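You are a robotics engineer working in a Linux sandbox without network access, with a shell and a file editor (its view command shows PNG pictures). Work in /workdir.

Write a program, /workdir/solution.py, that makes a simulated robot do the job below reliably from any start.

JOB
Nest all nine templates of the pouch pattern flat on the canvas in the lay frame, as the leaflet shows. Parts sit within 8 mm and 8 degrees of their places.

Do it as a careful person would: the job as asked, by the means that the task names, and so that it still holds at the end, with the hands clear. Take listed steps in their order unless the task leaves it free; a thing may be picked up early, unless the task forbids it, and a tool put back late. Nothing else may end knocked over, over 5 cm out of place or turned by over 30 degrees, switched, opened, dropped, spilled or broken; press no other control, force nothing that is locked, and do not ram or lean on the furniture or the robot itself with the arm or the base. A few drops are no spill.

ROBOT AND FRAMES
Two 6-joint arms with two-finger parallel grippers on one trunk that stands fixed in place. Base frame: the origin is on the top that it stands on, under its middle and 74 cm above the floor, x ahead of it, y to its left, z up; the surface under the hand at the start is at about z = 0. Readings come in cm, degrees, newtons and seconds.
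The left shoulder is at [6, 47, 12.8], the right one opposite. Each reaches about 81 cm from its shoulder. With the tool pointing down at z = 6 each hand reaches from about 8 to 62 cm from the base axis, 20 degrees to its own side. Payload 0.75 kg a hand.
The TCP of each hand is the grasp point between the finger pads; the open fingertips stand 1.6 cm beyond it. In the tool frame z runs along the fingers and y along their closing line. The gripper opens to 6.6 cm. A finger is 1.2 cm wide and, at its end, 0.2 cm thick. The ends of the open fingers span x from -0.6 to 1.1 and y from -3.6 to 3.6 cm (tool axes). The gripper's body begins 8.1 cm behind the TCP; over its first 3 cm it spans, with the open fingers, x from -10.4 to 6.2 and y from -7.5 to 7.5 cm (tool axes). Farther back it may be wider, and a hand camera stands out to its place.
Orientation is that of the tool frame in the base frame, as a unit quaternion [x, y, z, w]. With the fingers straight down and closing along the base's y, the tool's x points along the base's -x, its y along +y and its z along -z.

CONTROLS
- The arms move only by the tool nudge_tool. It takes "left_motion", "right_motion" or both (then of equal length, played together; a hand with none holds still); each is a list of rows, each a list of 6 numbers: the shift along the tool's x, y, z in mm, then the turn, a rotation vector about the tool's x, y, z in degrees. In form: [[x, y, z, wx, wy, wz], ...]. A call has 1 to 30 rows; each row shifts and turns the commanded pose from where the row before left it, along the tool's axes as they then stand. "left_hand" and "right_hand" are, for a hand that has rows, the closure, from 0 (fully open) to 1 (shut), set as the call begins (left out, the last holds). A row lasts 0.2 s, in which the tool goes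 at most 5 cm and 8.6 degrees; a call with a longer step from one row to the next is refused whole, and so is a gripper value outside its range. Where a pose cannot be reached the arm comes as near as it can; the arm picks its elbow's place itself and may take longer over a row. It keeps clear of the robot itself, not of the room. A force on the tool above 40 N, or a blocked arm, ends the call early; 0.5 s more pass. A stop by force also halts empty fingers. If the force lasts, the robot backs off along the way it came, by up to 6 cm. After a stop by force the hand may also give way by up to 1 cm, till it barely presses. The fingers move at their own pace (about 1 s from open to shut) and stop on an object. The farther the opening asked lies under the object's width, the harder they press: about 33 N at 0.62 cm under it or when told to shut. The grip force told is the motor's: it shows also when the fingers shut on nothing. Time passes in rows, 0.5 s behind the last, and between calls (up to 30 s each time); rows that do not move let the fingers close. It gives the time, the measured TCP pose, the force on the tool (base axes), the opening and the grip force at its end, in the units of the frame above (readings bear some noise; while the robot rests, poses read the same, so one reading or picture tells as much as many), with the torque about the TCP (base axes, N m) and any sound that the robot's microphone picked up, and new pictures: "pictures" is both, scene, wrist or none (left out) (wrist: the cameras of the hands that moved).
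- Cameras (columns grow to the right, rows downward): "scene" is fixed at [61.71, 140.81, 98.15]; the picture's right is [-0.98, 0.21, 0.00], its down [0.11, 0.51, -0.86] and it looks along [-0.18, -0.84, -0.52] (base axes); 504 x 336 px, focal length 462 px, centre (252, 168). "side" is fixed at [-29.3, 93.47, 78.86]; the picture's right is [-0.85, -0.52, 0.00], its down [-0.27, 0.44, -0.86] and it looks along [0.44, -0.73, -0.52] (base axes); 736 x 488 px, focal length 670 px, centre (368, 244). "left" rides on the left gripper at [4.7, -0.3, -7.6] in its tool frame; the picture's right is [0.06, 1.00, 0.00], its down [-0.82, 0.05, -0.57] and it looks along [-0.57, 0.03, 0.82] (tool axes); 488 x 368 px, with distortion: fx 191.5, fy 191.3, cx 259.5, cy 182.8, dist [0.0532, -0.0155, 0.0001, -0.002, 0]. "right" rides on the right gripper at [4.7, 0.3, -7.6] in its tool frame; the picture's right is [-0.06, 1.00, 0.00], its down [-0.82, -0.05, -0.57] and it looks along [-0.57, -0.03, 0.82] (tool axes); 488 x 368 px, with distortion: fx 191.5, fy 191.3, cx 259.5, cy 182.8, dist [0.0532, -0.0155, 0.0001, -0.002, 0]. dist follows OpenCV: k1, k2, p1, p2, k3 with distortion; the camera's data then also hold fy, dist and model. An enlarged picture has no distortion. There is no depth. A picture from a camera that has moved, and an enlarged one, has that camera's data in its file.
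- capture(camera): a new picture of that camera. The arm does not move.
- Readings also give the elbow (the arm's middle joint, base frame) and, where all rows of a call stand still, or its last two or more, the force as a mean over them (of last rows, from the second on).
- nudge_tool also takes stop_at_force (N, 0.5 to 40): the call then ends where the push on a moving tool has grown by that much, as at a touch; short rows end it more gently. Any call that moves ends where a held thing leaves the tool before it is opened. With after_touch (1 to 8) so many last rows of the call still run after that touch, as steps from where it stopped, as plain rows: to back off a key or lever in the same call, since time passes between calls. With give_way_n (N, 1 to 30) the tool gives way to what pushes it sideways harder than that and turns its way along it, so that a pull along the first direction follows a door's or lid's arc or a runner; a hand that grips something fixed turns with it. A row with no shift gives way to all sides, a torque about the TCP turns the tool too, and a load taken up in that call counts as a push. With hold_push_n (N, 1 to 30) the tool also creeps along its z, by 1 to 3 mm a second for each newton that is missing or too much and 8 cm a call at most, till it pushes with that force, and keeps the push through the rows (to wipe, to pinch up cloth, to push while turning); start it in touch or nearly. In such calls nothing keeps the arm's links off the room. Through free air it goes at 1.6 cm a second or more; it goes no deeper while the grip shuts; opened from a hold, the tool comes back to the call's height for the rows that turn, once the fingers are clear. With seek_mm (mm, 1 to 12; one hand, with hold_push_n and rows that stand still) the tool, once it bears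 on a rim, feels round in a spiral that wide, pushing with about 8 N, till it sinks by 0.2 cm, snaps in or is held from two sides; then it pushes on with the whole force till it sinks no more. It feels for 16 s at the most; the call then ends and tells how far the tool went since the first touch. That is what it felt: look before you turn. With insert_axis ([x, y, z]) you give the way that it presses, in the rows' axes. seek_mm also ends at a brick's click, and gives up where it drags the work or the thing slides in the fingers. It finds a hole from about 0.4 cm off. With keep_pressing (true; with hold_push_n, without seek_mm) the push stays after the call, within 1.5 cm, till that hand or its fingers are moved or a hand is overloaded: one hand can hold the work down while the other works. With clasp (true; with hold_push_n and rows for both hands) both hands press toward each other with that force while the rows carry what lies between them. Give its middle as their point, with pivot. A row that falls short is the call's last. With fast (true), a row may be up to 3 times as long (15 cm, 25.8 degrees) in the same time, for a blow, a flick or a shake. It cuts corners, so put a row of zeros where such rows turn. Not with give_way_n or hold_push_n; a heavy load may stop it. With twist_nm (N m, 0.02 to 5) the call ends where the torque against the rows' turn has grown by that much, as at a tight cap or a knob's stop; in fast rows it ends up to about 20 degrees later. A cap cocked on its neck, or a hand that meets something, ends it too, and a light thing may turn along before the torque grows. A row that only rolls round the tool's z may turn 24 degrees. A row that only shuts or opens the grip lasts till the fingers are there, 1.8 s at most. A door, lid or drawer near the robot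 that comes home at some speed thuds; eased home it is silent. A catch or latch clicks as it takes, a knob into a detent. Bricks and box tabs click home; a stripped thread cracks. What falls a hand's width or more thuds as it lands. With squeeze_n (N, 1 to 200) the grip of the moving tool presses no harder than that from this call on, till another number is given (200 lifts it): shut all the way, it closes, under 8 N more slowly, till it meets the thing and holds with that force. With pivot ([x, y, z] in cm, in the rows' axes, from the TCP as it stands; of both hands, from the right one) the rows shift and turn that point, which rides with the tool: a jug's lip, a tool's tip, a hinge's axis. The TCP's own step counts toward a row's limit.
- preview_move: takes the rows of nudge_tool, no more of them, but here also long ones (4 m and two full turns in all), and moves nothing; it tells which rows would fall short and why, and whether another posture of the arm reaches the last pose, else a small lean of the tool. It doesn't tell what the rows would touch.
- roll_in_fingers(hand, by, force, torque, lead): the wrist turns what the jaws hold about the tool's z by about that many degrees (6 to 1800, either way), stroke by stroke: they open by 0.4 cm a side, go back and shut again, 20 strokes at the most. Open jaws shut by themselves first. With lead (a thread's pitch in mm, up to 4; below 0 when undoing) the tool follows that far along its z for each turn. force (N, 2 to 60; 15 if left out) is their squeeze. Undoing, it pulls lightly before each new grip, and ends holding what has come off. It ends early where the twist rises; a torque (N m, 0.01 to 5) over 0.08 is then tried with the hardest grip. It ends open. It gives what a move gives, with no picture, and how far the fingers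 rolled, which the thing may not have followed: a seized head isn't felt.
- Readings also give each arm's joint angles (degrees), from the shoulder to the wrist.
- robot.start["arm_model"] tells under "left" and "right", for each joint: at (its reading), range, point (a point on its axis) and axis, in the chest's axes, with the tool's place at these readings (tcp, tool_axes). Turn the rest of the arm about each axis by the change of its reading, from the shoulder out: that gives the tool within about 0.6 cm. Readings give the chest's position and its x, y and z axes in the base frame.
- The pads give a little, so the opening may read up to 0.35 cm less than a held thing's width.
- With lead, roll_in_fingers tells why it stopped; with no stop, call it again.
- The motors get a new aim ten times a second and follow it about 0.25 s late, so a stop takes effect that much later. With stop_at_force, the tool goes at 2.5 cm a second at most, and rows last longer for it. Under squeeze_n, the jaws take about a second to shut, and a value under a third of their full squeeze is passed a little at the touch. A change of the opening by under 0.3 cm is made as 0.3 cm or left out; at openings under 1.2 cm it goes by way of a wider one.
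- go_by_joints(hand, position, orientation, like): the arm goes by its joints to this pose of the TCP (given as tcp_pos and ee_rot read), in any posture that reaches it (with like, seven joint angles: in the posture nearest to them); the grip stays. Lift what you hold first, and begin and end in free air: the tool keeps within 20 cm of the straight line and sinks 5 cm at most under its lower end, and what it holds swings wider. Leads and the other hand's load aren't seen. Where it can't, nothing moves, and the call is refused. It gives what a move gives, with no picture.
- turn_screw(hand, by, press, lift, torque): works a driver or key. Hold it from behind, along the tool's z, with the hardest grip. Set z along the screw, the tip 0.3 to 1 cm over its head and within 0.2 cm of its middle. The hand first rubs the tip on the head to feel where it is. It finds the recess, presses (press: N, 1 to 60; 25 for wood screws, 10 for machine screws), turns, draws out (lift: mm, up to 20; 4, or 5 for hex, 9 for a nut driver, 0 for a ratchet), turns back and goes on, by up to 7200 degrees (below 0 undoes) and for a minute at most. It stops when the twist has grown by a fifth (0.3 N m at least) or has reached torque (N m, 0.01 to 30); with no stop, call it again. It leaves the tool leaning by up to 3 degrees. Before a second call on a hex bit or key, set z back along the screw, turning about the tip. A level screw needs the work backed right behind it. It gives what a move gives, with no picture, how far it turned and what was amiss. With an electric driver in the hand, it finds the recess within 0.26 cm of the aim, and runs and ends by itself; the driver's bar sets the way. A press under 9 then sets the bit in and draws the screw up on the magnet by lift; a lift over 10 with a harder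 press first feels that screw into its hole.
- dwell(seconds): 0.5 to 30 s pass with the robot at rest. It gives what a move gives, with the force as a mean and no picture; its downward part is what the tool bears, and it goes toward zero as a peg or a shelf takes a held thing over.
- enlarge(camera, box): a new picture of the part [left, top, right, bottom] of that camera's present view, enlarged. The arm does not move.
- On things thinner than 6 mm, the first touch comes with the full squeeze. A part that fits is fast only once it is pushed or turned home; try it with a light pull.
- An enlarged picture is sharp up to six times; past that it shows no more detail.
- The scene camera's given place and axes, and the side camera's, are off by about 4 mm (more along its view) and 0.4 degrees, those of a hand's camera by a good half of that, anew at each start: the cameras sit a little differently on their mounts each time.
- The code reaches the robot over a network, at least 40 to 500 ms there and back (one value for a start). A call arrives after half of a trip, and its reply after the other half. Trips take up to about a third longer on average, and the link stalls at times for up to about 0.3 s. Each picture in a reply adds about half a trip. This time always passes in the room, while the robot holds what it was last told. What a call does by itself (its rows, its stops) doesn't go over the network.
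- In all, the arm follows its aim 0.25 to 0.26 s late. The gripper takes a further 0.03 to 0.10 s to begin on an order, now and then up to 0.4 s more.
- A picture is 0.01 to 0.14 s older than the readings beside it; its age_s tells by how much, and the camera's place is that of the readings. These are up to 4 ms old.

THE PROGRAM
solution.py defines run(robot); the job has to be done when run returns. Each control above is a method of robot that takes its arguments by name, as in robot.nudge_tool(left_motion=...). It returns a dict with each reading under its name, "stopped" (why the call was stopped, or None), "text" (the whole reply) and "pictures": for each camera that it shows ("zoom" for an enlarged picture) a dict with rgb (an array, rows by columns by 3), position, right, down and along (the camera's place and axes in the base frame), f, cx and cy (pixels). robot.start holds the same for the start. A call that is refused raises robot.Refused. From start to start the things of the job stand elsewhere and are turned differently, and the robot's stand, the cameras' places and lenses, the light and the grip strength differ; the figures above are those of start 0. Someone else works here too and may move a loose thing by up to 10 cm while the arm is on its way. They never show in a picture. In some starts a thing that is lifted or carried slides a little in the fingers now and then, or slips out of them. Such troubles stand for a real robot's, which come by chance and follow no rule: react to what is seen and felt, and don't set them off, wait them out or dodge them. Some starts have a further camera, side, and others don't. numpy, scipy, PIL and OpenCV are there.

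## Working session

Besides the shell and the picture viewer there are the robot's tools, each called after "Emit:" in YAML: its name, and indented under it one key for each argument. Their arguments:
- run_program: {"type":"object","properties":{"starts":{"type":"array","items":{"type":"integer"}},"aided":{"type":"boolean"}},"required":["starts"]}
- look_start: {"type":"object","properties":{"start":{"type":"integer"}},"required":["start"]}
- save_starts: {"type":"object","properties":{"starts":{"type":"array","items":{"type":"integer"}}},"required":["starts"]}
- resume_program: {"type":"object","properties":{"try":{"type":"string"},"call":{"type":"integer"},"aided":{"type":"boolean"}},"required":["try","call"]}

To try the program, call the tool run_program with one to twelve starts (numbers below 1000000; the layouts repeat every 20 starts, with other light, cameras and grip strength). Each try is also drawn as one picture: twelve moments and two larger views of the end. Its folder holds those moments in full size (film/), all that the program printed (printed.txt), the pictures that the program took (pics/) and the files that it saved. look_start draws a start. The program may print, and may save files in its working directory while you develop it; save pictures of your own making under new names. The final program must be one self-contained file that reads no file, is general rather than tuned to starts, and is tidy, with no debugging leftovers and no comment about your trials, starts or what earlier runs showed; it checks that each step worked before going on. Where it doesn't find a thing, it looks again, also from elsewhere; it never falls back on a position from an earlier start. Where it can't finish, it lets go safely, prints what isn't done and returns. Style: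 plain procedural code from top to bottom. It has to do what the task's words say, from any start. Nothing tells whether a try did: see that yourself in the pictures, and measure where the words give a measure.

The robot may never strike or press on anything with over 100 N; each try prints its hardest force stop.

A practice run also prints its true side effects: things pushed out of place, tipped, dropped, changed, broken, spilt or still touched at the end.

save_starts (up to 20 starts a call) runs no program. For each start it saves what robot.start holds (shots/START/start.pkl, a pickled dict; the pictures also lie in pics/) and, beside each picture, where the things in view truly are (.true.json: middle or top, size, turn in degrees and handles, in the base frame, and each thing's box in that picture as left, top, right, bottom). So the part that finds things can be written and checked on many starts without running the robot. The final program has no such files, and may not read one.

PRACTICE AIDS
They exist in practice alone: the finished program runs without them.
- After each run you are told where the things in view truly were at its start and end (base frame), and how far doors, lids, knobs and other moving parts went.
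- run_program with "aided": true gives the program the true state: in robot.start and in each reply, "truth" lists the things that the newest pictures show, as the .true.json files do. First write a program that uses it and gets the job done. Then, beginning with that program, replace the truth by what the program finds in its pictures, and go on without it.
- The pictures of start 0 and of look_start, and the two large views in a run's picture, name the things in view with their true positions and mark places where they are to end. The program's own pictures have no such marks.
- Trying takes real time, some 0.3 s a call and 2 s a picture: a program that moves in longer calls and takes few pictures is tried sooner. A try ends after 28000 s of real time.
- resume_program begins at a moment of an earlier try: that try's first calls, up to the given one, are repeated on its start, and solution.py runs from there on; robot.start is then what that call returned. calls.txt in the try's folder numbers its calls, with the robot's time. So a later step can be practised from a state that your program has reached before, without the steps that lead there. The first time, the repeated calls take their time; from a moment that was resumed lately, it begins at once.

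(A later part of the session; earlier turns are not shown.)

View /workdir/tmp/scene1.png

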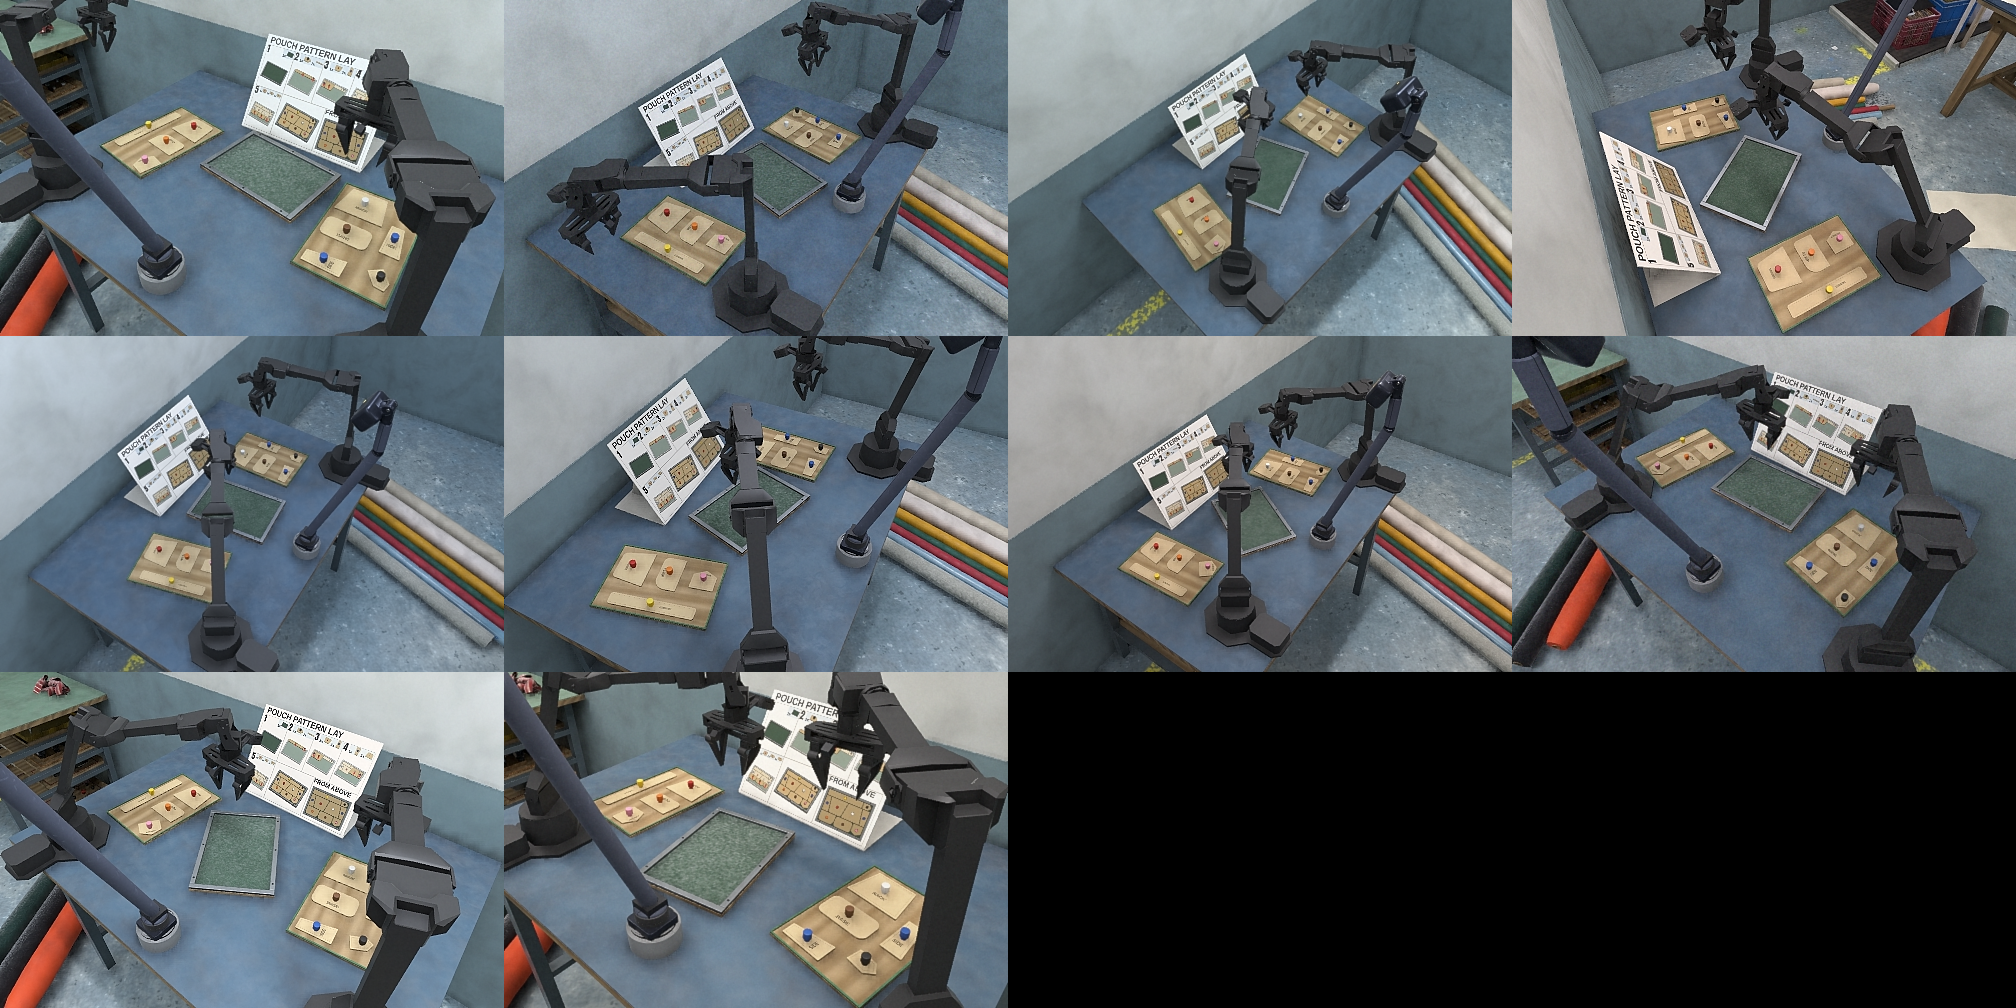

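View /workdir/tmp/right0.png

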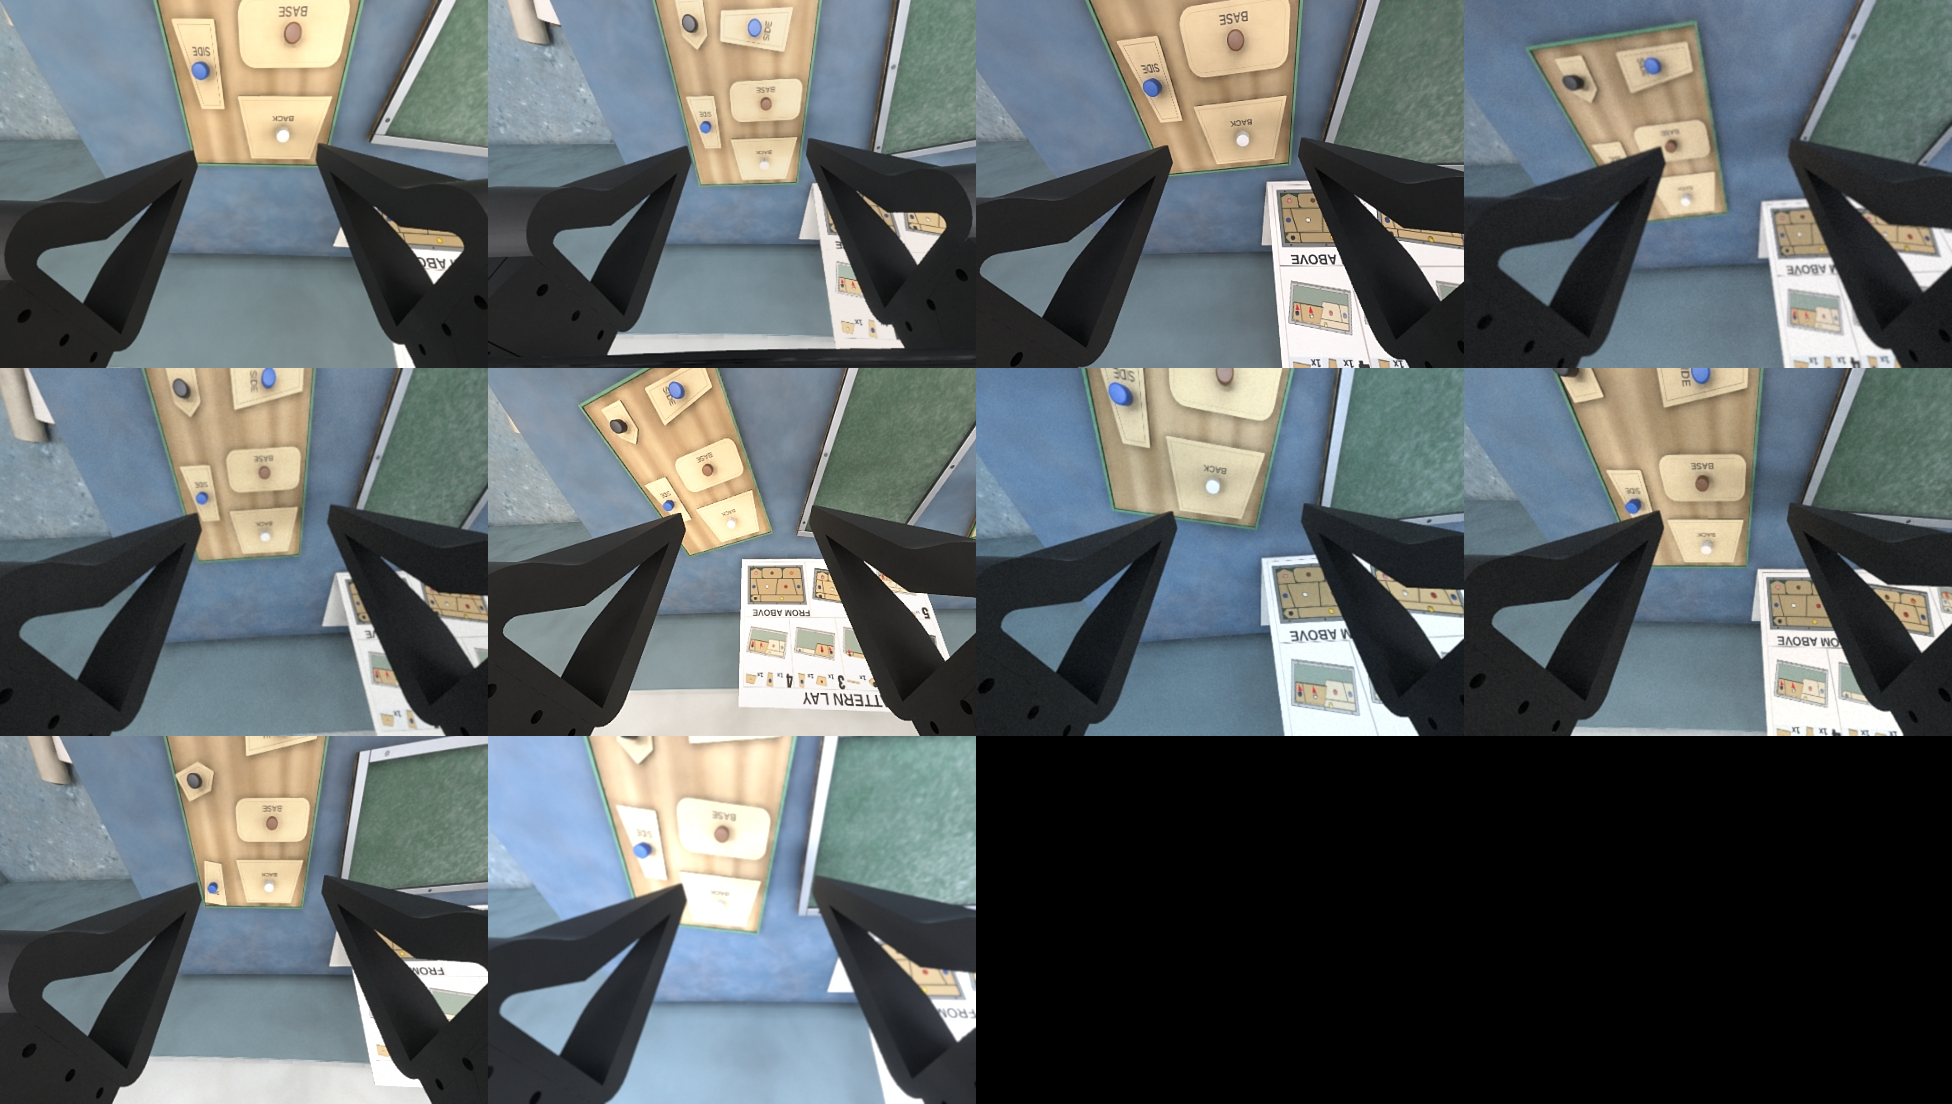

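```bash
cd /workdir; cat > solution.py <<'E'
import numpy as np, cv2, pickle
def run(robot):
    out={}
    for name,cam,box in [('leaf','side',[70,110,300,330]),('leaf_a','side',[70,120,190,240]),('leaf_b','side',[170,110,280,210]),('leaf_c','side',[120,230,220,320]),('leaf_d','side',[165,190,295,290]),
        ('l1','left',[180,228,280,303]),('l2','left',[260,228,360,303]),('l3','left',[130,0,370,230]),('r1','right',[150,0,370,170])]:
        r=robot.enlarge(camera=cam,box=box)
        p=r['pictures']['zoom']
        print(name,{k:(v.shape if k=='rgb' else v) for k,v in p.items()}, r['t'] if 't' in r else None)
        cv2.imwrite(f'z_{name}.png',p['rgb'][:,:,::-1])
    print(r['text'], list(r))
E
```

```text
(no output)
```

Emit:
run_program:
  starts: [0]
  aided: true

```text
start 0: the program ran to its end; ended at 1 s after 9 calls; force stops 0; side effects: none; picture: runs/003_start0/film.png
truly, at the start (base frame, cm): lay frame middle [33.5, -0.1, 1.0], turned -8.0 degrees; gusset template middle [35.1, 37.3, 2.1], turned -3.0 degrees; tab template middle [24.8, -35.9, 2.1], turned -1.0 degrees; side template middle [38.4, -37.1, 2.1], turned -91.0 degrees; face panel template middle [44.3, 25.8, 2.1], turned 87.0 degrees; body panel template middle [46.3, -26.7, 2.1], turned -91.0 degrees; side template middle [24.8, -25.0, 2.1], turned -1.0 degrees; flap template middle [33.4, 26.4, 2.1], turned 87.0 degrees; sole panel template middle [35.2, -26.1, 2.1], turned -91.0 degrees; pocket template middle [22.5, 30.1, 2.1], turned -60.0 degrees; pouch fittings board middle [36.5, -30.0, 0.6], turned -91.0 degrees; pouch parts board middle [34.8, 29.8, 0.6], turned -93.0 degrees; pouch leaflet middle [66.0, 7.8, 13.3], turned -93.0 degrees
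truly, at the end (base frame, cm): lay frame middle [33.5, -0.1, 1.0], turned -8.0 degrees; gusset template middle [35.1, 37.3, 2.1], turned -3.0 degrees; tab template middle [24.8, -35.9, 2.1], turned -1.0 degrees; side template middle [38.4, -37.1, 2.1], turned -91.0 degrees; face panel template middle [44.3, 25.8, 2.1], turned 87.0 degrees; body panel template middle [46.3, -26.7, 2.1], turned -91.0 degrees; side template middle [24.8, -25.0, 2.1], turned -1.0 degrees; flap template middle [33.4, 26.4, 2.1], turned 87.0 degrees; sole panel template middle [35.2, -26.1, 2.1], turned -91.0 degrees; pocket template middle [22.5, 30.1, 2.1], turned -60.0 degrees; pouch fittings board middle [36.5, -30.0, 0.6], turned -91.0 degrees; pouch parts board middle [34.8, 29.8, 0.6], turned -93.0 degrees; pouch leaflet middle [66.0, 7.8, 13.3], turned -93.0 degrees
ray([-29.3 ,  93.47,  78.86]), 'right': array([-0.8545, -0.5194,  0.    ]), 'down': array([-0.2683,  0.4413, -0.8563]), 'along': array([ 0.4448, -0.7317, -0.5165]), 'f': 1487.0, 'cx': 773.9, 'cy': 297.2, 'age_s': 0.082, 'rgb': (488, 736, 3)} None
leaf_a {'position': array([-29.3 ,  93.47,  78.86]), 'right': array([-0.8545, -0.5194,  0.    ]), 'down': array([-0.2683,  0.4413, -0.8563]), 'along': array([ 0.4448, -0.7317, -0.5165]), 'f': 2726.2, 'cx': 1335.9, 'cy': 504.3, 'age_s': 0.105, 'rgb': (488, 736, 3)} None
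leaf_b {'position': array([-29.3 ,  93.47,  78.86]), 'right': array([-0.8545, -0.5194,  0.    ]), 'down': array([-0.2683,  0.4413, -0.8563]), 'along': array([ 0.4448, -0.7317, -0.5165]), 'f': 3271.5, 'cx': 1065.8, 'cy': 653.9, 'age_s': 0.106, 'rgb': (488, 736, 3)} None
leaf_c {'position': array([-29.3 ,  93.47,  78.86]), 'right': array([-0.8545, -0.5194,  0.    ]), 'down': array([-0.2683,  0.4413, -0.8563]), 'along': array([ 0.4448, -0.7317, -0.5165]), 'f': 3635.0, 'cx': 1441.6, 'cy': 75.9, 'age_s': 0.106, 'rgb': (488, 736, 3)} None
leaf_d {'position': array([-29.3 ,  93.47,  78.86]), 'right': array([-0.8545, -0.5194,  0.    ]), 'down': array([-0.2683,  0.4413, -0.8563]), 'along': array([ 0.4448, -0.7317, -0.5165]), 'f': 3271.5, 'cx': 1041.4, 'cy': 263.5, 'age_s': 0.106, 'rgb': (488, 736, 3)} None
l1 {'position': array([24.07,  1.02, 28.67]), 'right': array([-0.0519,  0.9983,  0.027 ]), 'down': array([0.8243, 0.0276, 0.5654]), 'along': array([ 0.5637,  0.0516, -0.8244]), 'f': 945.6, 'cx': 387.1, 'cy': -216.0, 'age_s': 0.109, 'rgb': (372, 488, 3)} None
l2 {'position': array([24.07,  1.02, 28.67]), 'right': array([-0.0519,  0.9983,  0.027 ]), 'down': array([0.8243, 0.0276, 0.5655]), 'along': array([ 0.5637,  0.0516, -0.8244]), 'f': 945.6, 'cx': -2.5, 'cy': -215.8, 'age_s': 0.099, 'rgb': (372, 488, 3)} None
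l3 {'position': array([24.07,  1.02, 28.67]), 'right': array([-0.0519,  0.9983,  0.027 ]), 'down': array([0.8243, 0.0276, 0.5655]), 'along': array([ 0.5637,  0.0516, -0.8244]), 'f': 318.3, 'cx': 258.2, 'cy': 294.1, 'age_s': 0.08, 'rgb': (372, 488, 3)} None
r1 {'position': array([ 36.43, -28.92,  28.89]), 'right': array([ 0.0562,  0.9984, -0.0086]), 'down': array([ 0.829 , -0.0418,  0.5578]), 'along': array([ 0.5565, -0.0384, -0.83  ]), 'f': 431.3, 'cx': 242.1, 'cy': 399.6, 'age_s': 0.097, 'rgb': (372, 488, 3)} None
2.25 times; it has an f, cx and cy of its own ['stopped', 'text', '2.25 times; it has an f, cx and cy of its own', 'truth', 'pictures']
```

```bash
cd /workdir; ls -R runs/003_start0 | head -60; cat runs/003_start0/calls.txt
```

```text
runs/003_start0:
calls.txt
film
film.png
pics
printed.txt
solution.py
z_l1.png
z_l2.png
z_l3.png
z_leaf.png
z_leaf_a.png
z_leaf_b.png
z_leaf_c.png
z_leaf_d.png
z_r1.png

runs/003_start0/film:
00_0s.png
01_0s.png
02_0s.png
03_0s.png
04_0s.png
05_0s.png
06_1s.png
07_1s.png
08_1s.png
09_1s.png
10_1s.png
11_1s.png

runs/003_start0/pics:
000_left.json
000_left.png
000_right.json
000_right.png
000_scene.json
000_scene.png
000_side.json
000_side.png
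001_zoom.json
001_zoom.png
002_zoom.json
002_zoom.png
003_zoom.json
003_zoom.png
004_zoom.json
004_zoom.png
005_zoom.json
005_zoom.png
006_zoom.json
006_zoom.png
007_zoom.json
007_zoom.png
008_zoom.json
008_zoom.png
009_zoom.json
009_zoom.png
1 0.1 s enlarge
2 0.1 s enlarge
3 0.2 s enlarge
4 0.3 s enlarge
5 0.5 s enlarge
6 0.5 s enlarge
7 0.6 s enlarge
8 0.7 s enlarge
9 0.8 s enlarge
```

View /workdir/runs/003_start0/z_leaf.png

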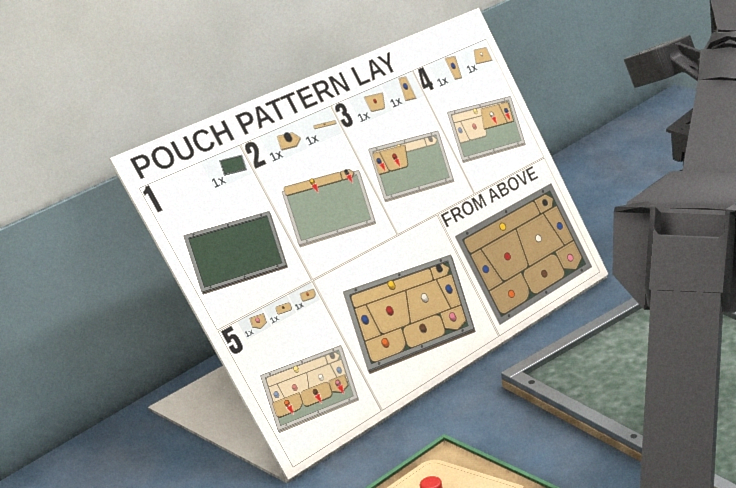

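View /workdir/runs/003_start0/z_l1.png

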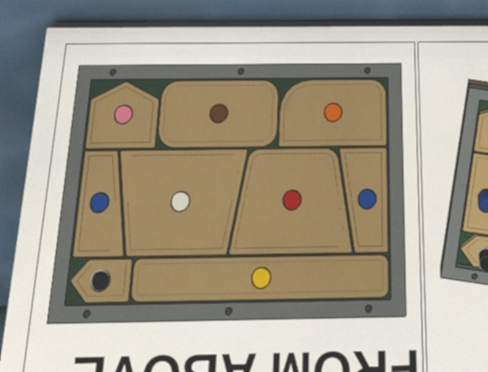

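View /workdir/runs/003_start0/film.png

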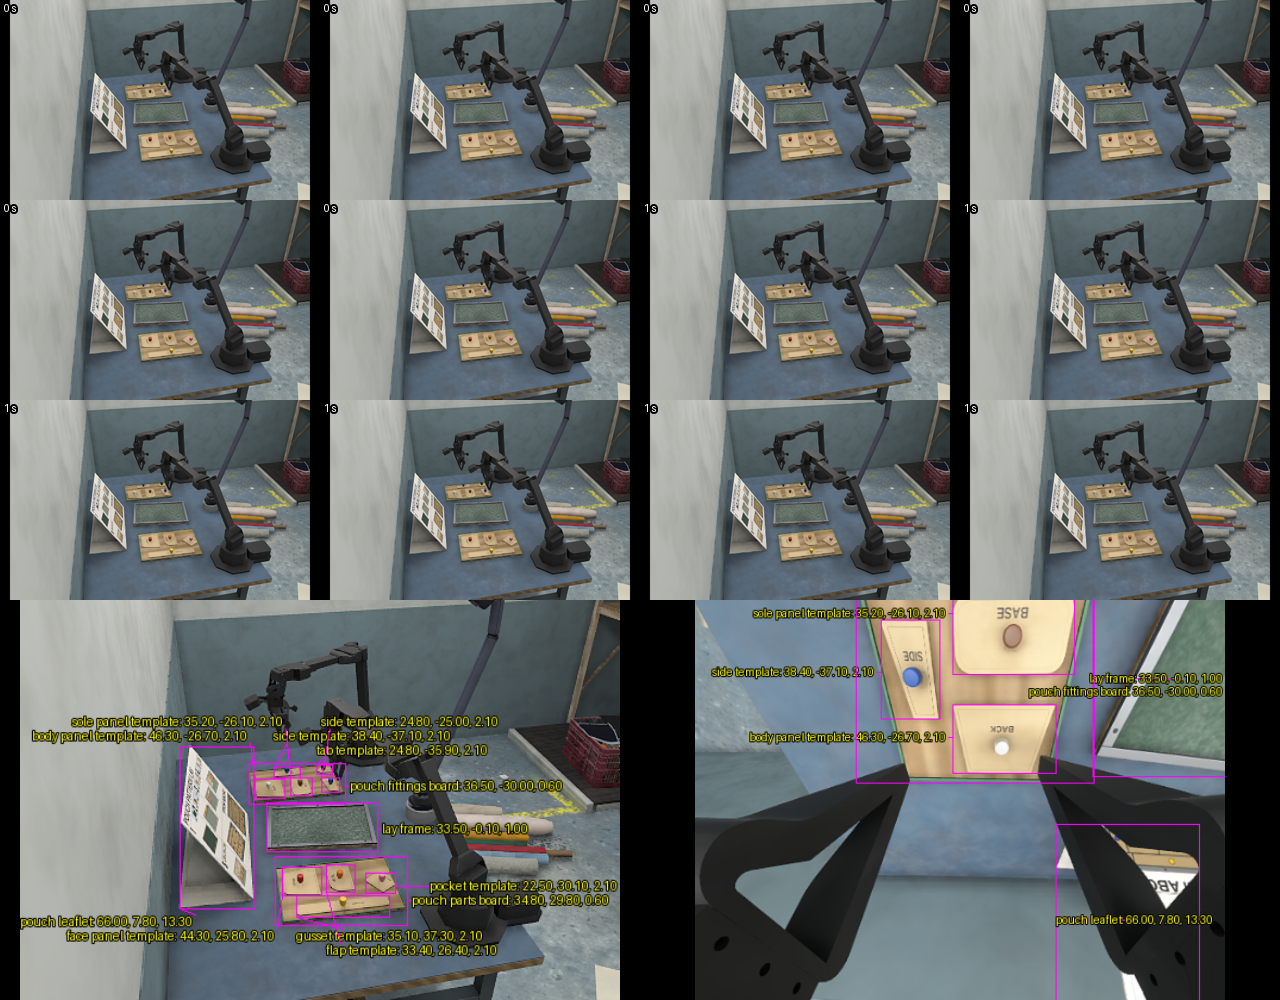

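View /workdir/runs/003_start0/z_leaf_a.png

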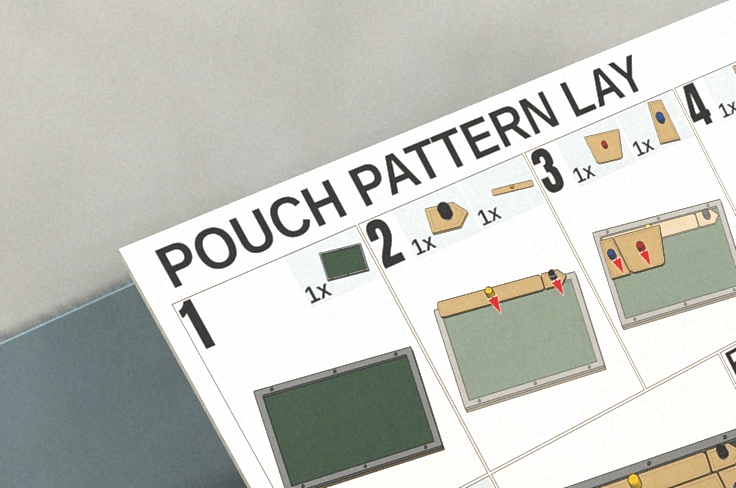

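View /workdir/runs/003_start0/z_leaf_b.png

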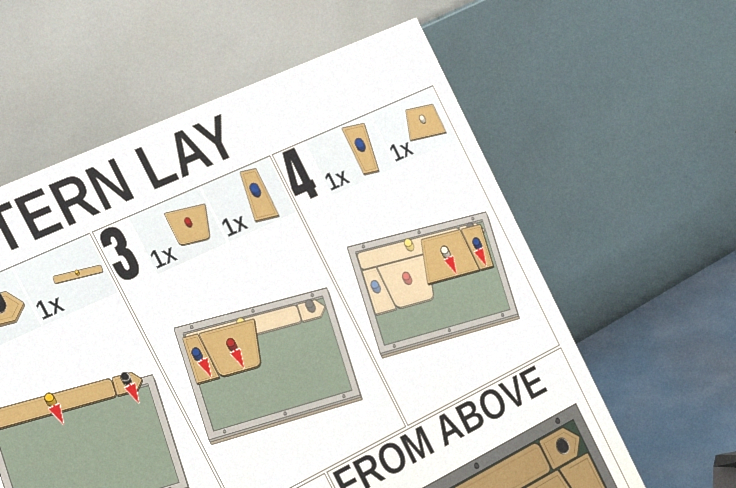

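View /workdir/runs/003_start0/z_leaf_d.png

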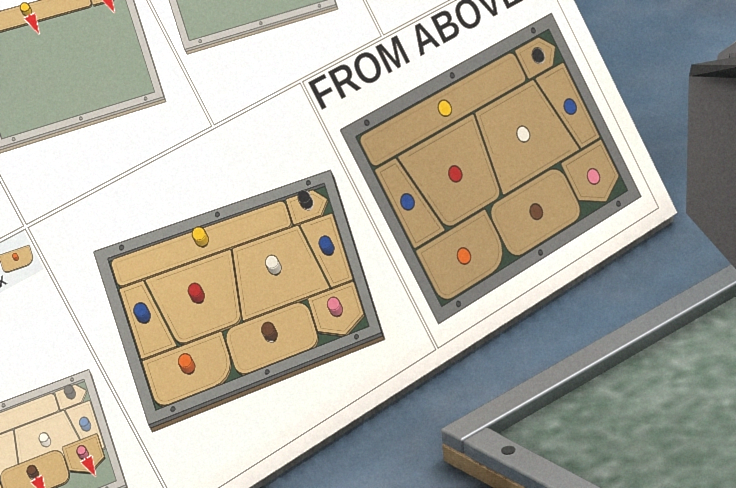

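View /workdir/runs/003_start0/z_l3.png

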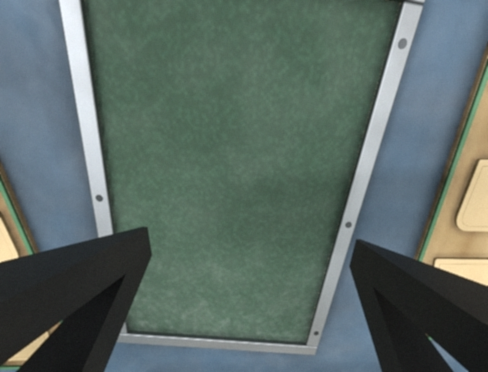

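View /workdir/runs/003_start0/z_r1.png

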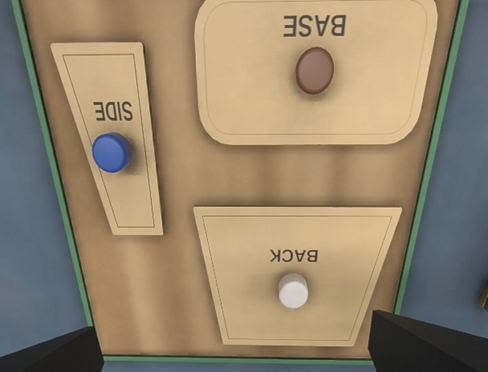

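```bash
cd /workdir; cat > probe_lib.py <<'E'
import numpy as np, cv2, pickle
from scipy.spatial.transform import Rotation as Rot
LOG=[]
def pose_of(r,h):
    T=np.eye(4); T[:3,:3]=Rot.from_quat(r[h+'_ee_rot']).as_matrix(); T[:3,3]=r[h+'_tcp_pos']; return T
def tool(p,yaw=0,pitch=0):
    T=np.eye(4); T[:3,3]=p
    T[:3,:3]=(Rot.from_euler('z',yaw,degrees=True)*Rot.from_euler('y',180-pitch,degrees=True)).as_matrix(); return T
def rows_between(A,B,step=4.0,turn=7.5):
    rv=Rot.from_matrix(A[:3,:3].T@B[:3,:3]).as_rotvec()
    n=int(max(1,np.ceil(np.linalg.norm(B[:3,3]-A[:3,3])/step),np.ceil(np.degrees(np.linalg.norm(rv))/turn)))
    rows=[];R=A[:3,:3]
    for i in range(n):
        rows.append([float(v) for v in list(R.T@(B[:3,3]-A[:3,3])*10/n)+list(np.degrees(rv)/n)])
        R=R@Rot.from_rotvec(rv/n).as_matrix()
    return rows
CMD={}
def go(robot,h,B,hand=None,still=2,step=4.0,**kw):
    rows=rows_between(CMD[h],B,step)+[[0]*6]*still
    for i in range(0,len(rows),30):
        a={h+'_motion':rows[i:i+30]}
        if hand is not None: a[h+'_hand']=hand
        r=robot.nudge_tool(**a,**kw)
    CMD[h]=B.copy()
    M=pose_of(r,h)
    print(h,'t',r['t'],'cmd',np.round(B[:3,3],2),'err',np.round(M[:3,3]-B[:3,3],2),np.round(Rot.from_matrix(M[:3,:3]@B[:3,:3].T).as_rotvec(degrees=True),1),'F',r[h+'_contact_force'],'q',r[h+'_joint angles'],r['stopped'])
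    LOG.append(('go',h,B.copy(),{k:v for k,v in r.items() if k!='pictures'}))
    return r
def shot(robot,name,cam,box=None):
    r=robot.capture(camera=cam) if box is None else robot.enlarge(camera=cam,box=box)
    p=r['pictures'][cam if box is None else 'zoom']
    LOG.append(('pic',name,p,r.get('truth')))
    cv2.imwrite(f'z_{name}.png',p['rgb'][:,:,::-1])
    return p
def proj(p,X):
    d=np.asarray(X,float)-p['position']; z=d@p['along']
    return np.array([p['cx']+p['f']*(d@p['right'])/z,p['cy']+p['f']*(d@p['down'])/z])
def save():
    pickle.dump(LOG,open('log.pkl','wb'))
E
cat probe_lib.py > solution.py; cat >> solution.py <<'E'
def run(robot):
    s=robot.start
    for h in ('left','right'): CMD[h]=pose_of(s,h)
    r=robot.nudge_tool(left_motion=[[0]*6]); print(r['text']); print(list(r))
    r=go(robot,'left',CMD['left'])
    r=go(robot,'left',CMD['left'])
    # leaflet
    r=go(robot,'left',tool([47,-2,15],0,20))
    p=shot(robot,'a','left')
    c=proj(p,[59.5,-5,6.5]); print(c)
    shot(robot,'a1','left',[c[0]-70,c[1]-55,c[0]+70,c[1]+55])
    r=go(robot,'left',tool([33,0,22],0,-15))
    shot(robot,'b','left'); shot(robot,'b1','left',[0,0,488,368])
    r=go(robot,'left',tool([40,30,22],0,-20))
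    shot(robot,'c','left'); shot(robot,'c1','left',[100,0,420,240])
    r=go(robot,'right',tool([42,-30,22],0,-20))
    shot(robot,'d','right'); shot(robot,'d1','right',[100,0,420,240])
    r=go(robot,'left',tool([33,3,10],-50,0))
    shot(robot,'e','left')
    for d in ([1,0,0],[-1,0,0],[0,1,0],[0,-1,0],[0,0,-1],[0,0,1]):
        for k in range(6):
            B=CMD['left'].copy(); B[:3,3]+=0.2*np.array(d)
            go(robot,'left',B,still=1)
    r=robot.dwell(seconds=3); print(r['text'])
    r=robot.preview_move(left_motion=[[-300,0,0,0,0,0]]); print(r['text'],list(r))
    save()
E
```

```text
(no output)
```

Emit:
run_program:
  starts: [0]
  aided: true

```text
start 0: the program ran to its end; ended at 51 s after 55 calls; force stops 0; side effects: none; picture: runs/004_start0/film.png
truly, at the start (base frame, cm): lay frame middle [33.5, -0.1, 1.0], turned -8.0 degrees; gusset template middle [35.1, 37.3, 2.1], turned -3.0 degrees; tab template middle [24.8, -35.9, 2.1], turned -1.0 degrees; side template middle [38.4, -37.1, 2.1], turned -91.0 degrees; face panel template middle [44.3, 25.8, 2.1], turned 87.0 degrees; body panel template middle [46.3, -26.7, 2.1], turned -91.0 degrees; side template middle [24.8, -25.0, 2.1], turned -1.0 degrees; flap template middle [33.4, 26.4, 2.1], turned 87.0 degrees; sole panel template middle [35.2, -26.1, 2.1], turned -91.0 degrees; pocket template middle [22.5, 30.1, 2.1], turned -60.0 degrees; pouch fittings board middle [36.5, -30.0, 0.6], turned -91.0 degrees; pouch parts board middle [34.8, 29.8, 0.6], turned -93.0 degrees; pouch leaflet middle [66.0, 7.8, 13.3], turned -93.0 degrees
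truly, at the end (base frame, cm): lay frame middle [33.5, -0.1, 1.0], turned -8.0 degrees; gusset template middle [35.1, 37.3, 2.1], turned -3.0 degrees; tab template middle [24.8, -35.9, 2.1], turned -1.0 degrees; side template middle [38.4, -37.1, 2.1], turned -91.0 degrees; face panel template middle [44.3, 25.8, 2.1], turned 87.0 degrees; body panel template middle [46.3, -26.7, 2.1], turned -91.0 degrees; side template middle [24.8, -25.0, 2.1], turned -1.0 degrees; flap template middle [33.4, 26.4, 2.1], turned 87.0 degrees; sole panel template middle [35.2, -26.1, 2.1], turned -91.0 degrees; pocket template middle [22.5, 30.1, 2.1], turned -60.0 degrees; pouch fittings board middle [36.5, -30.0, 0.6], turned -91.0 degrees; pouch leaflet middle [66.0, 7.8, 13.3], turned -93.0 degrees; pouch parts board middle [34.8, 29.8, 0.6], turned -93.0 degrees
2] q [57.6, 36.6, 0.0, 67.6, -20.2, 65.7, 14.1] None
left t 38.6 cmd [33.   3.   9.4] err [ 8.09  0.38 -2.1 ] [  0.3 -21.6  -0.4] F [-3.7, 4.6, 0.5] q [57.6, 36.7, 0.0, 67.6, -20.2, 65.4, 14.1] None
left t 39.6 cmd [33.   3.   9.2] err [ 8.08  0.33 -2.04] [  0.3 -21.6  -0.4] F [-4.2, 5.1, -0.7] q [57.6, 36.9, 0.0, 67.6, -20.2, 65.3, 14.1] None
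left t 40.6 cmd [33.  3.  9.] err [ 8.12  0.23 -2.03] [  0.2 -21.7  -0.5] F [-2.5, 2.9, 1.1] q [57.6, 37.1, 0.0, 67.6, -20.2, 64.9, 14.1] None
left t 41.5 cmd [33.   3.   8.8] err [ 8.16  0.19 -1.95] [  0.2 -21.7  -0.5] F [-2.1, 4.7, 1.2] q [57.6, 37.2, 0.0, 67.6, -20.2, 64.7, 14.1] None
left t 42.5 cmd [33.  3.  9.] err [ 8.16  0.19 -2.16] [  0.2 -21.7  -0.5] F [-0.6, 2.2, 0.4] q [57.6, 37.3, 0.0, 67.6, -20.2, 64.7, 14.1] None
left t 43.4 cmd [33.   3.   9.2] err [ 8.11  0.31 -2.37] [  0.5 -21.6  -0.4] F [-2.9, 6.0, -1.2] q [57.6, 37.3, 0.0, 67.6, -20.2, 65.1, 14.1] None
left t 44.4 cmd [33.   3.   9.4] err [ 8.09  0.35 -2.57] [  0.7 -21.4  -0.4] F [-1.6, 3.2, -0.3] q [57.6, 37.3, 0.0, 67.5, -20.2, 65.3, 14.1] None
left t 45.4 cmd [33.   3.   9.6] err [ 8.05  0.4  -2.76] [  0.9 -21.3  -0.4] F [-1.8, 2.8, -1.1] q [57.6, 37.3, 0.0, 67.5, -20.2, 65.5, 14.1] None
left t 46.3 cmd [33.   3.   9.8] err [ 8.05  0.4  -2.95] [  0.9 -21.3  -0.4] F [2.1, -1.8, -0.4] q [57.7, 37.3, 0.0, 67.5, -20.2, 65.5, 14.1] None
left t 47.3 cmd [33.  3. 10.] err [ 7.96  0.47 -3.16] [  1.  -21.2  -0.4] F [-0.1, 0.9, -2.1] q [57.7, 37.2, 0.0, 67.5, -20.2, 65.8, 14.1] None
t: 50.8
left_tcp_pos: [40.94, 3.4, 6.91]
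left_ee_rot: [0.418, 0.889, 0.086, 0.164]
left_contact_force: [0.5, 0.2, -1.2]
left_mean force: [0.33, 0.09, -1.37]
left_ft_torque: [-0.02, -0.06, -0.09]
left_opening: 6.59
left_finger_force: 0.0
left_joint angles: [57.8, 37.2, 0.0, 67.4, -20.2, 65.9, 14.1]
left_elbow: [18.21, 27.6, 33.11]
right_tcp_pos: [42.09, -30.05, 22.1]
right_ee_rot: [-0.001, 0.985, 0.001, -0.171]
right_contact_force: [-1.8, -1.0, -0.1]
right_mean force: [-1.16, -0.14, -0.15]
right_ft_torque: [-0.02, 0.0, -0.05]
right_opening: 6.59
right_finger_force: 0.0
right_joint angles: [21.5, 20.5, 0.0, 65.4, 7.8, 112.2, 23.2]
right_elbow: [21.01, -41.1, 38.8]
chest position: [-0.01, -0.0, 12.8]
chest axes: [[1.0, 0.0, 0.0], [0.0, 1.0, 0.0], [0.0, 0.0, 1.0]]
left hand would fall short: row 1 (row 1: the arm is stretched; short by 23.0 cm and 0.0 degrees; no clear posture reaches the last pose from here) ['stopped', 'text', 'left hand would fall short', 'truth', 'pictures']
```

```bash
cd /workdir; cat runs/004_start0/printed.txt | cut -c1-220 | head -80
```

```text
t: 0.8
left_tcp_pos: [28.71, 1.43, 21.02]
left_ee_rot: [0.004, 1.0, 0.013, -0.006]
left_contact_force: [-0.7, 1.1, -1.6]
left_mean force: [-2.61, 5.13, -2.67]
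left_ft_torque: [0.05, 0.01, -0.01]
left_opening: 6.59
left_finger_force: 0.1
left_joint angles: [63.5, 35.8, 0.0, 40.0, 0.0, 105.8, 63.0]
left_elbow: [16.0, 26.97, 33.61]
right_tcp_pos: [40.93, -29.2, 21.27]
right_ee_rot: [-0.001, 1.0, -0.004, -0.011]
right_contact_force: [0.1, 0.5, 0.4]
right_mean force: [-0.14, 0.02, 0.11]
right_ft_torque: [-0.06, 0.08, -0.04]
right_opening: 6.59
right_finger_force: 0.1
right_joint angles: [26.9, 7.1, 0.0, 84.0, 0.2, 90.1, 26.7]
right_elbow: [14.6, -42.6, 41.8]
left joints allow a turn about the tool's z of: [230.0, -110.0]
chest position: [-0.01, -0.0, 12.8]
chest axes: [[1.0, 0.0, 0.0], [0.0, 1.0, 0.0], [0.0, 0.0, 1.0]]
['stopped', 'text', 't', 'left_tcp_pos', 'left_ee_rot', 'left_contact_force', 'left_mean force', 'left_ft_torque', 'left_opening', 'left_finger_force', 'left_joint angles', 'left_elbow', 'right_tcp_pos', 'right_ee_rot', 
left t 1.9 cmd [28.72  1.36 21.03] err [-0.01  0.04 -0.01] [ 0.2  0.1 -0.1] F [-0.1, 0.3, 0.9] q [63.5, 35.8, 0.0, 40.0, 0.0, 105.7, 63.0] None
left t 3.1 cmd [28.72  1.36 21.03] err [-0.01  0.04 -0.01] [ 0.2  0.1 -0.1] F [1.0, 0.0, 0.2] q [63.5, 35.8, 0.0, 40.0, 0.0, 105.7, 63.0] None
left t 4.4 cmd [47. -2. 15.] err [-10.     1.82   3.43] [ 0.5 11.2 -0. ] F [-1.8, 2.9, 0.0] q [59.5, 52.4, 0.0, 14.4, -8.3, 108.9, 56.4] None
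[223.45863211 224.68116869]
left t 5.3 cmd [33.  0. 22.] err [ 3.25 -0.09 -4.03] [  1.2 -21.4  -0.7] F [2.3, -4.2, -1.0] q [59.5, 52.3, 0.0, 15.4, -6.5, 110.0, 56.4] None
left t 8.2 cmd [40. 30. 22.] err [ 3.39 -0.23 -0.97] [ -0.  -21.1  -0.1] F [6.0, -2.3, 1.1] q [25.0, 9.5, 0.0, 81.3, -0.5, 88.2, 24.9] None
right t 9.9 cmd [ 42. -30.  22.] err [-0.15  0.01  0.08] [ 0.  -0.3  0.2] F [-7.2, -2.6, -3.8] q [21.8, 20.2, 0.0, 65.9, 7.7, 112.1, 23.3] None
left t 12.7 cmd [33.  3. 10.] err [ 7.79  0.12 -2.42] [  0.4 -21.5   0.2] F [-4.9, 6.7, -1.0] q [58.1, 36.8, 0.0, 67.0, -20.2, 66.2, 14.7] None
left t 13.7 cmd [33.2  3.  10. ] err [ 7.61  0.09 -2.38] [  0.4 -21.5  -0.1] F [-3.8, 6.6, -0.1] q [58.1, 36.8, 0.0, 66.9, -20.2, 66.2, 14.5] None
left t 14.7 cmd [33.4  3.  10. ] err [ 7.48 -0.01 -2.25] [  0.2 -21.9  -0.3] F [-5.3, 6.6, -0.4] q [58.1, 36.8, 0.0, 66.6, -20.2, 66.2, 14.3] None
left t 15.6 cmd [33.6  3.  10. ] err [ 7.48 -0.01 -2.09] [  0.1 -21.8  -0.4] F [-2.3, 3.3, -0.3] q [57.9, 37.0, 0.0, 66.0, -20.2, 66.6, 14.0] None
left t 16.6 cmd [33.8  3.  10. ] err [ 7.43  0.07 -2.07] [  0.2 -21.9  -0.3] F [-4.2, 6.2, -1.3] q [57.7, 37.0, 0.0, 65.9, -20.2, 66.6, 13.7] None
left t 17.6 cmd [34.  3. 10.] err [ 7.45  0.09 -2.01] [  0.4 -21.8  -0.4] F [-5.4, 6.6, -0.9] q [57.5, 37.3, 0.0, 65.3, -20.1, 66.8, 13.4] None
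left t 18.5 cmd [34.2  3.  10. ] err [ 7.5   0.07 -1.94] [  0.3 -21.7  -0.4] F [-4.5, 6.1, -0.6] q [57.3, 37.6, 0.0, 64.6, -19.9, 67.2, 12.9] None
left t 19.5 cmd [34.  3. 10.] err [ 7.71  0.07 -1.94] [  0.3 -21.7  -0.4] F [-1.9, 3.0, 0.5] q [57.3, 37.6, 0.0, 64.6, -19.9, 67.2, 12.9] None
left t 20.4 cmd [33.8  3.  10. ] err [ 7.85  0.15 -2.27] [  0.4 -21.5  -0.6] F [1.9, -2.7, 1.4] q [57.3, 37.6, 0.0, 65.1, -19.9, 66.8, 12.9] None
left t 21.4 cmd [33.6  3.  10. ] err [ 7.95  0.24 -2.5 ] [  0.5 -21.5  -0.5] F [4.0, -4.9, 0.2] q [57.3, 37.6, 0.0, 65.6, -19.9, 66.6, 13.1] None
left t 22.3 cmd [33.4  3.  10. ] err [ 8.11  0.35 -2.71] [  0.8 -21.4  -0.2] F [4.3, -5.3, 0.1] q [57.3, 37.6, 0.0, 66.0, -20.0, 66.4, 13.4] None
left t 23.3 cmd [33.2  3.  10. ] err [ 8.13  0.27 -2.85] [  0.8 -21.4  -0.2] F [3.0, -6.7, 0.2] q [57.5, 37.6, 0.0, 66.3, -20.0, 66.3, 13.7] None
left t 24.3 cmd [33.  3. 10.] err [ 8.07  0.3  -3.14] [  0.9 -21.3  -0.4] F [3.8, -6.3, -0.1] q [57.7, 37.6, 0.0, 66.9, -20.1, 66.0, 14.0] None
left t 25.2 cmd [33.   3.2 10. ] err [ 8.    0.22 -3.32] [  1.1 -21.1  -0.5] F [4.7, -8.1, -1.0] q [57.7, 37.5, 0.0, 67.3, -20.1, 65.8, 14.0] None
left t 26.2 cmd [33.   3.4 10. ] err [ 7.87  0.14 -3.36] [  1.1 -21.1  -0.5] F [5.8, -7.7, -0.2] q [57.7, 37.2, 0.0, 68.0, -20.1, 65.5, 14.0] None
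left t 27.1 cmd [33.   3.6 10. ] err [ 7.79  0.07 -3.29] [  1.1 -21.1  -0.6] F [4.3, -8.7, -0.4] q [57.7, 36.8, 0.0, 68.6, -20.2, 65.3, 14.0] None
left t 28.1 cmd [33.   3.8 10. ] err [ 7.73 -0.03 -3.33] [  1.1 -21.1  -0.7] F [4.5, -7.5, -0.2] q [57.7, 36.5, 0.0, 69.2, -20.2, 64.9, 14.0] None
left t 29.1 cmd [33.  4. 10.] err [ 7.64 -0.09 -3.31] [  1.  -21.1  -0.8] F [4.6, -7.9, -0.4] q [57.7, 36.1, 0.0, 69.8, -20.2, 64.6, 14.0] None
left t 30.0 cmd [33.   4.2 10. ] err [ 7.63 -0.08 -3.27] [  0.8 -21.1  -0.8] F [5.6, -8.1, -0.2] q [57.6, 35.7, 0.0, 70.5, -20.2, 64.3, 14.0] None
left t 31.0 cmd [33.  4. 10.] err [ 7.62  0.15 -3.27] [  1.  -21.1  -0.8] F [2.5, -3.7, -1.8] q [57.5, 35.6, 0.0, 70.6, -20.2, 64.2, 14.1] None
left t 31.9 cmd [33.   3.8 10. ] err [ 7.66  0.33 -3.11] [  1.1 -21.1  -0.6] F [-2.1, 3.4, -1.1] q [57.5, 35.6, 0.0, 70.3, -20.2, 64.7, 14.1] None
left t 32.9 cmd [33.   3.6 10. ] err [ 7.75  0.38 -2.67] [  0.7 -21.3  -0.5] F [-2.6, 4.0, -1.3] q [57.5, 35.6, 0.0, 69.5, -20.2, 65.1, 14.1] None
left t 33.9 cmd [33.   3.4 10. ] err [ 7.88  0.44 -2.4 ] [  0.5 -21.5  -0.3] F [-2.8, 6.0, -0.8] q [57.5, 35.6, 0.0, 69.0, -20.2, 65.3, 14.1] None
left t 34.8 cmd [33.   3.2 10. ] err [ 8.    0.49 -2.24] [  0.4 -21.7  -0.1] F [-3.7, 5.6, -0.2] q [57.5, 35.9, 0.0, 68.2, -20.2, 65.7, 14.1] None
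left t 35.8 cmd [33.  3. 10.] err [ 7.99  0.59 -2.29] [  0.5 -21.6  -0.3] F [-3.8, 7.9, -0.2] q [57.6, 36.1, 0.0, 68.0, -20.2, 65.8, 14.1] None
left t 36.7 cmd [33.   3.   9.8] err [ 8.    0.54 -2.27] [  0.5 -21.5  -0.3] F [-4.5, 6.3, 0.1] q [57.6, 36.3, 0.0, 67.8, -20.2, 65.8, 14.1] None
left t 37.7 cmd [33.   3.   9.6] err [ 8.04  0.47 -2.21] [  0.5 -21.5  -0.3] F [-3.2, 6.5, -0.2] q [57.6, 36.6, 0.0, 67.6, -20.2, 65.7, 14.1] None
left t 38.6 cmd [33.   3.   9.4] err [ 8.09  0.38 -2.1 ] [  0.3 -21.6  -0.4] F [-3.7, 4.6, 0.5] q [57.6, 36.7, 0.0, 67.6, -20.2, 65.4, 14.1] None
left t 39.6 cmd [33.   3.   9.2] err [ 8.08  0.33 -2.04] [  0.3 -21.6  -0.4] F [-4.2, 5.1, -0.7] q [57.6, 36.9, 0.0, 67.6, -20.2, 65.3, 14.1] None
left t 40.6 cmd [33.  3.  9.] err [ 8.12  0.23 -2.03] [  0.2 -21.7  -0.5] F [-2.5, 2.9, 1.1] q [57.6, 37.1, 0.0, 67.6, -20.2, 64.9, 14.1] None
left t 41.5 cmd [33.   3.   8.8] err [ 8.16  0.19 -1.95] [  0.2 -21.7  -0.5] F [-2.1, 4.7, 1.2] q [57.6, 37.2, 0.0, 67.6, -20.2, 64.7, 14.1] None
left t 42.5 cmd [33.  3.  9.] err [ 8.16  0.19 -2.16] [  0.2 -21.7  -0.5] F [-0.6, 2.2, 0.4] q [57.6, 37.3, 0.0, 67.6, -20.2, 64.7, 14.1] None
left t 43.4 cmd [33.   3.   9.2] err [ 8.11  0.31 -2.37] [  0.5 -21.6  -0.4] F [-2.9, 6.0, -1.2] q [57.6, 37.3, 0.0, 67.6, -20.2, 65.1, 14.1] None
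left t 44.4 cmd [33.   3.   9.4] err [ 8.09  0.35 -2.57] [  0.7 -21.4  -0.4] F [-1.6, 3.2, -0.3] q [57.6, 37.3, 0.0, 67.5, -20.2, 65.3, 14.1] None
left t 45.4 cmd [33.   3.   9.6] err [ 8.05  0.4  -2.76] [  0.9 -21.3  -0.4] F [-1.8, 2.8, -1.1] q [57.6, 37.3, 0.0, 67.5, -20.2, 65.5, 14.1] None
left t 46.3 cmd [33.   3.   9.8] err [ 8.05  0.4  -2.95] [  0.9 -21.3  -0.4] F [2.1, -1.8, -0.4] q [57.7, 37.3, 0.0, 67.5, -20.2, 65.5, 14.1] None
left t 47.3 cmd [33.  3. 10.] err [ 7.96  0.47 -3.16] [  1.  -21.2  -0.4] F [-0.1, 0.9, -2.1] q [57.7, 37.2, 0.0, 67.5, -20.2, 65.8, 14.1] None
t: 50.8
left_tcp_pos: [40.94, 3.4, 6.91]
left_ee_rot: [0.418, 0.889, 0.086, 0.164]
left_contact_force: [0.5, 0.2, -1.2]
left_mean force: [0.33, 0.09, -1.37]
left_ft_torque: [-0.02, -0.06, -0.09]
left_opening: 6.59
left_finger_force: 0.0
left_joint angles: [57.8, 37.2, 0.0, 67.4, -20.2, 65.9, 14.1]
left_elbow: [18.21, 27.6, 33.11]
right_tcp_pos: [42.09, -30.05, 22.1]
right_ee_rot: [-0.001, 0.985, 0.001, -0.171]
right_contact_force: [-1.8, -1.0, -0.1]
```

```bash
cd /workdir; cat > mont.py <<'E'
import sys,cv2,numpy as np
out,cols=sys.argv[1],int(sys.argv[2]); ims=[cv2.imread(f) for f in sys.argv[3:]]
H=max(i.shape[0] for i in ims);W=max(i.shape[1] for i in ims)
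ims=[cv2.copyMakeBorder(i,0,H-i.shape[0],0,W-i.shape[1],0) for i in ims]
while len(ims)%cols: ims.append(ims[0]*0)
cv2.imwrite(out,np.vstack([np.hstack(ims[r:r+cols]) for r in range(0,len(ims),cols)]))
E
python3 mont.py tmp/m.png 3 runs/004_start0/z_*.png
```

```text
(no output)
```

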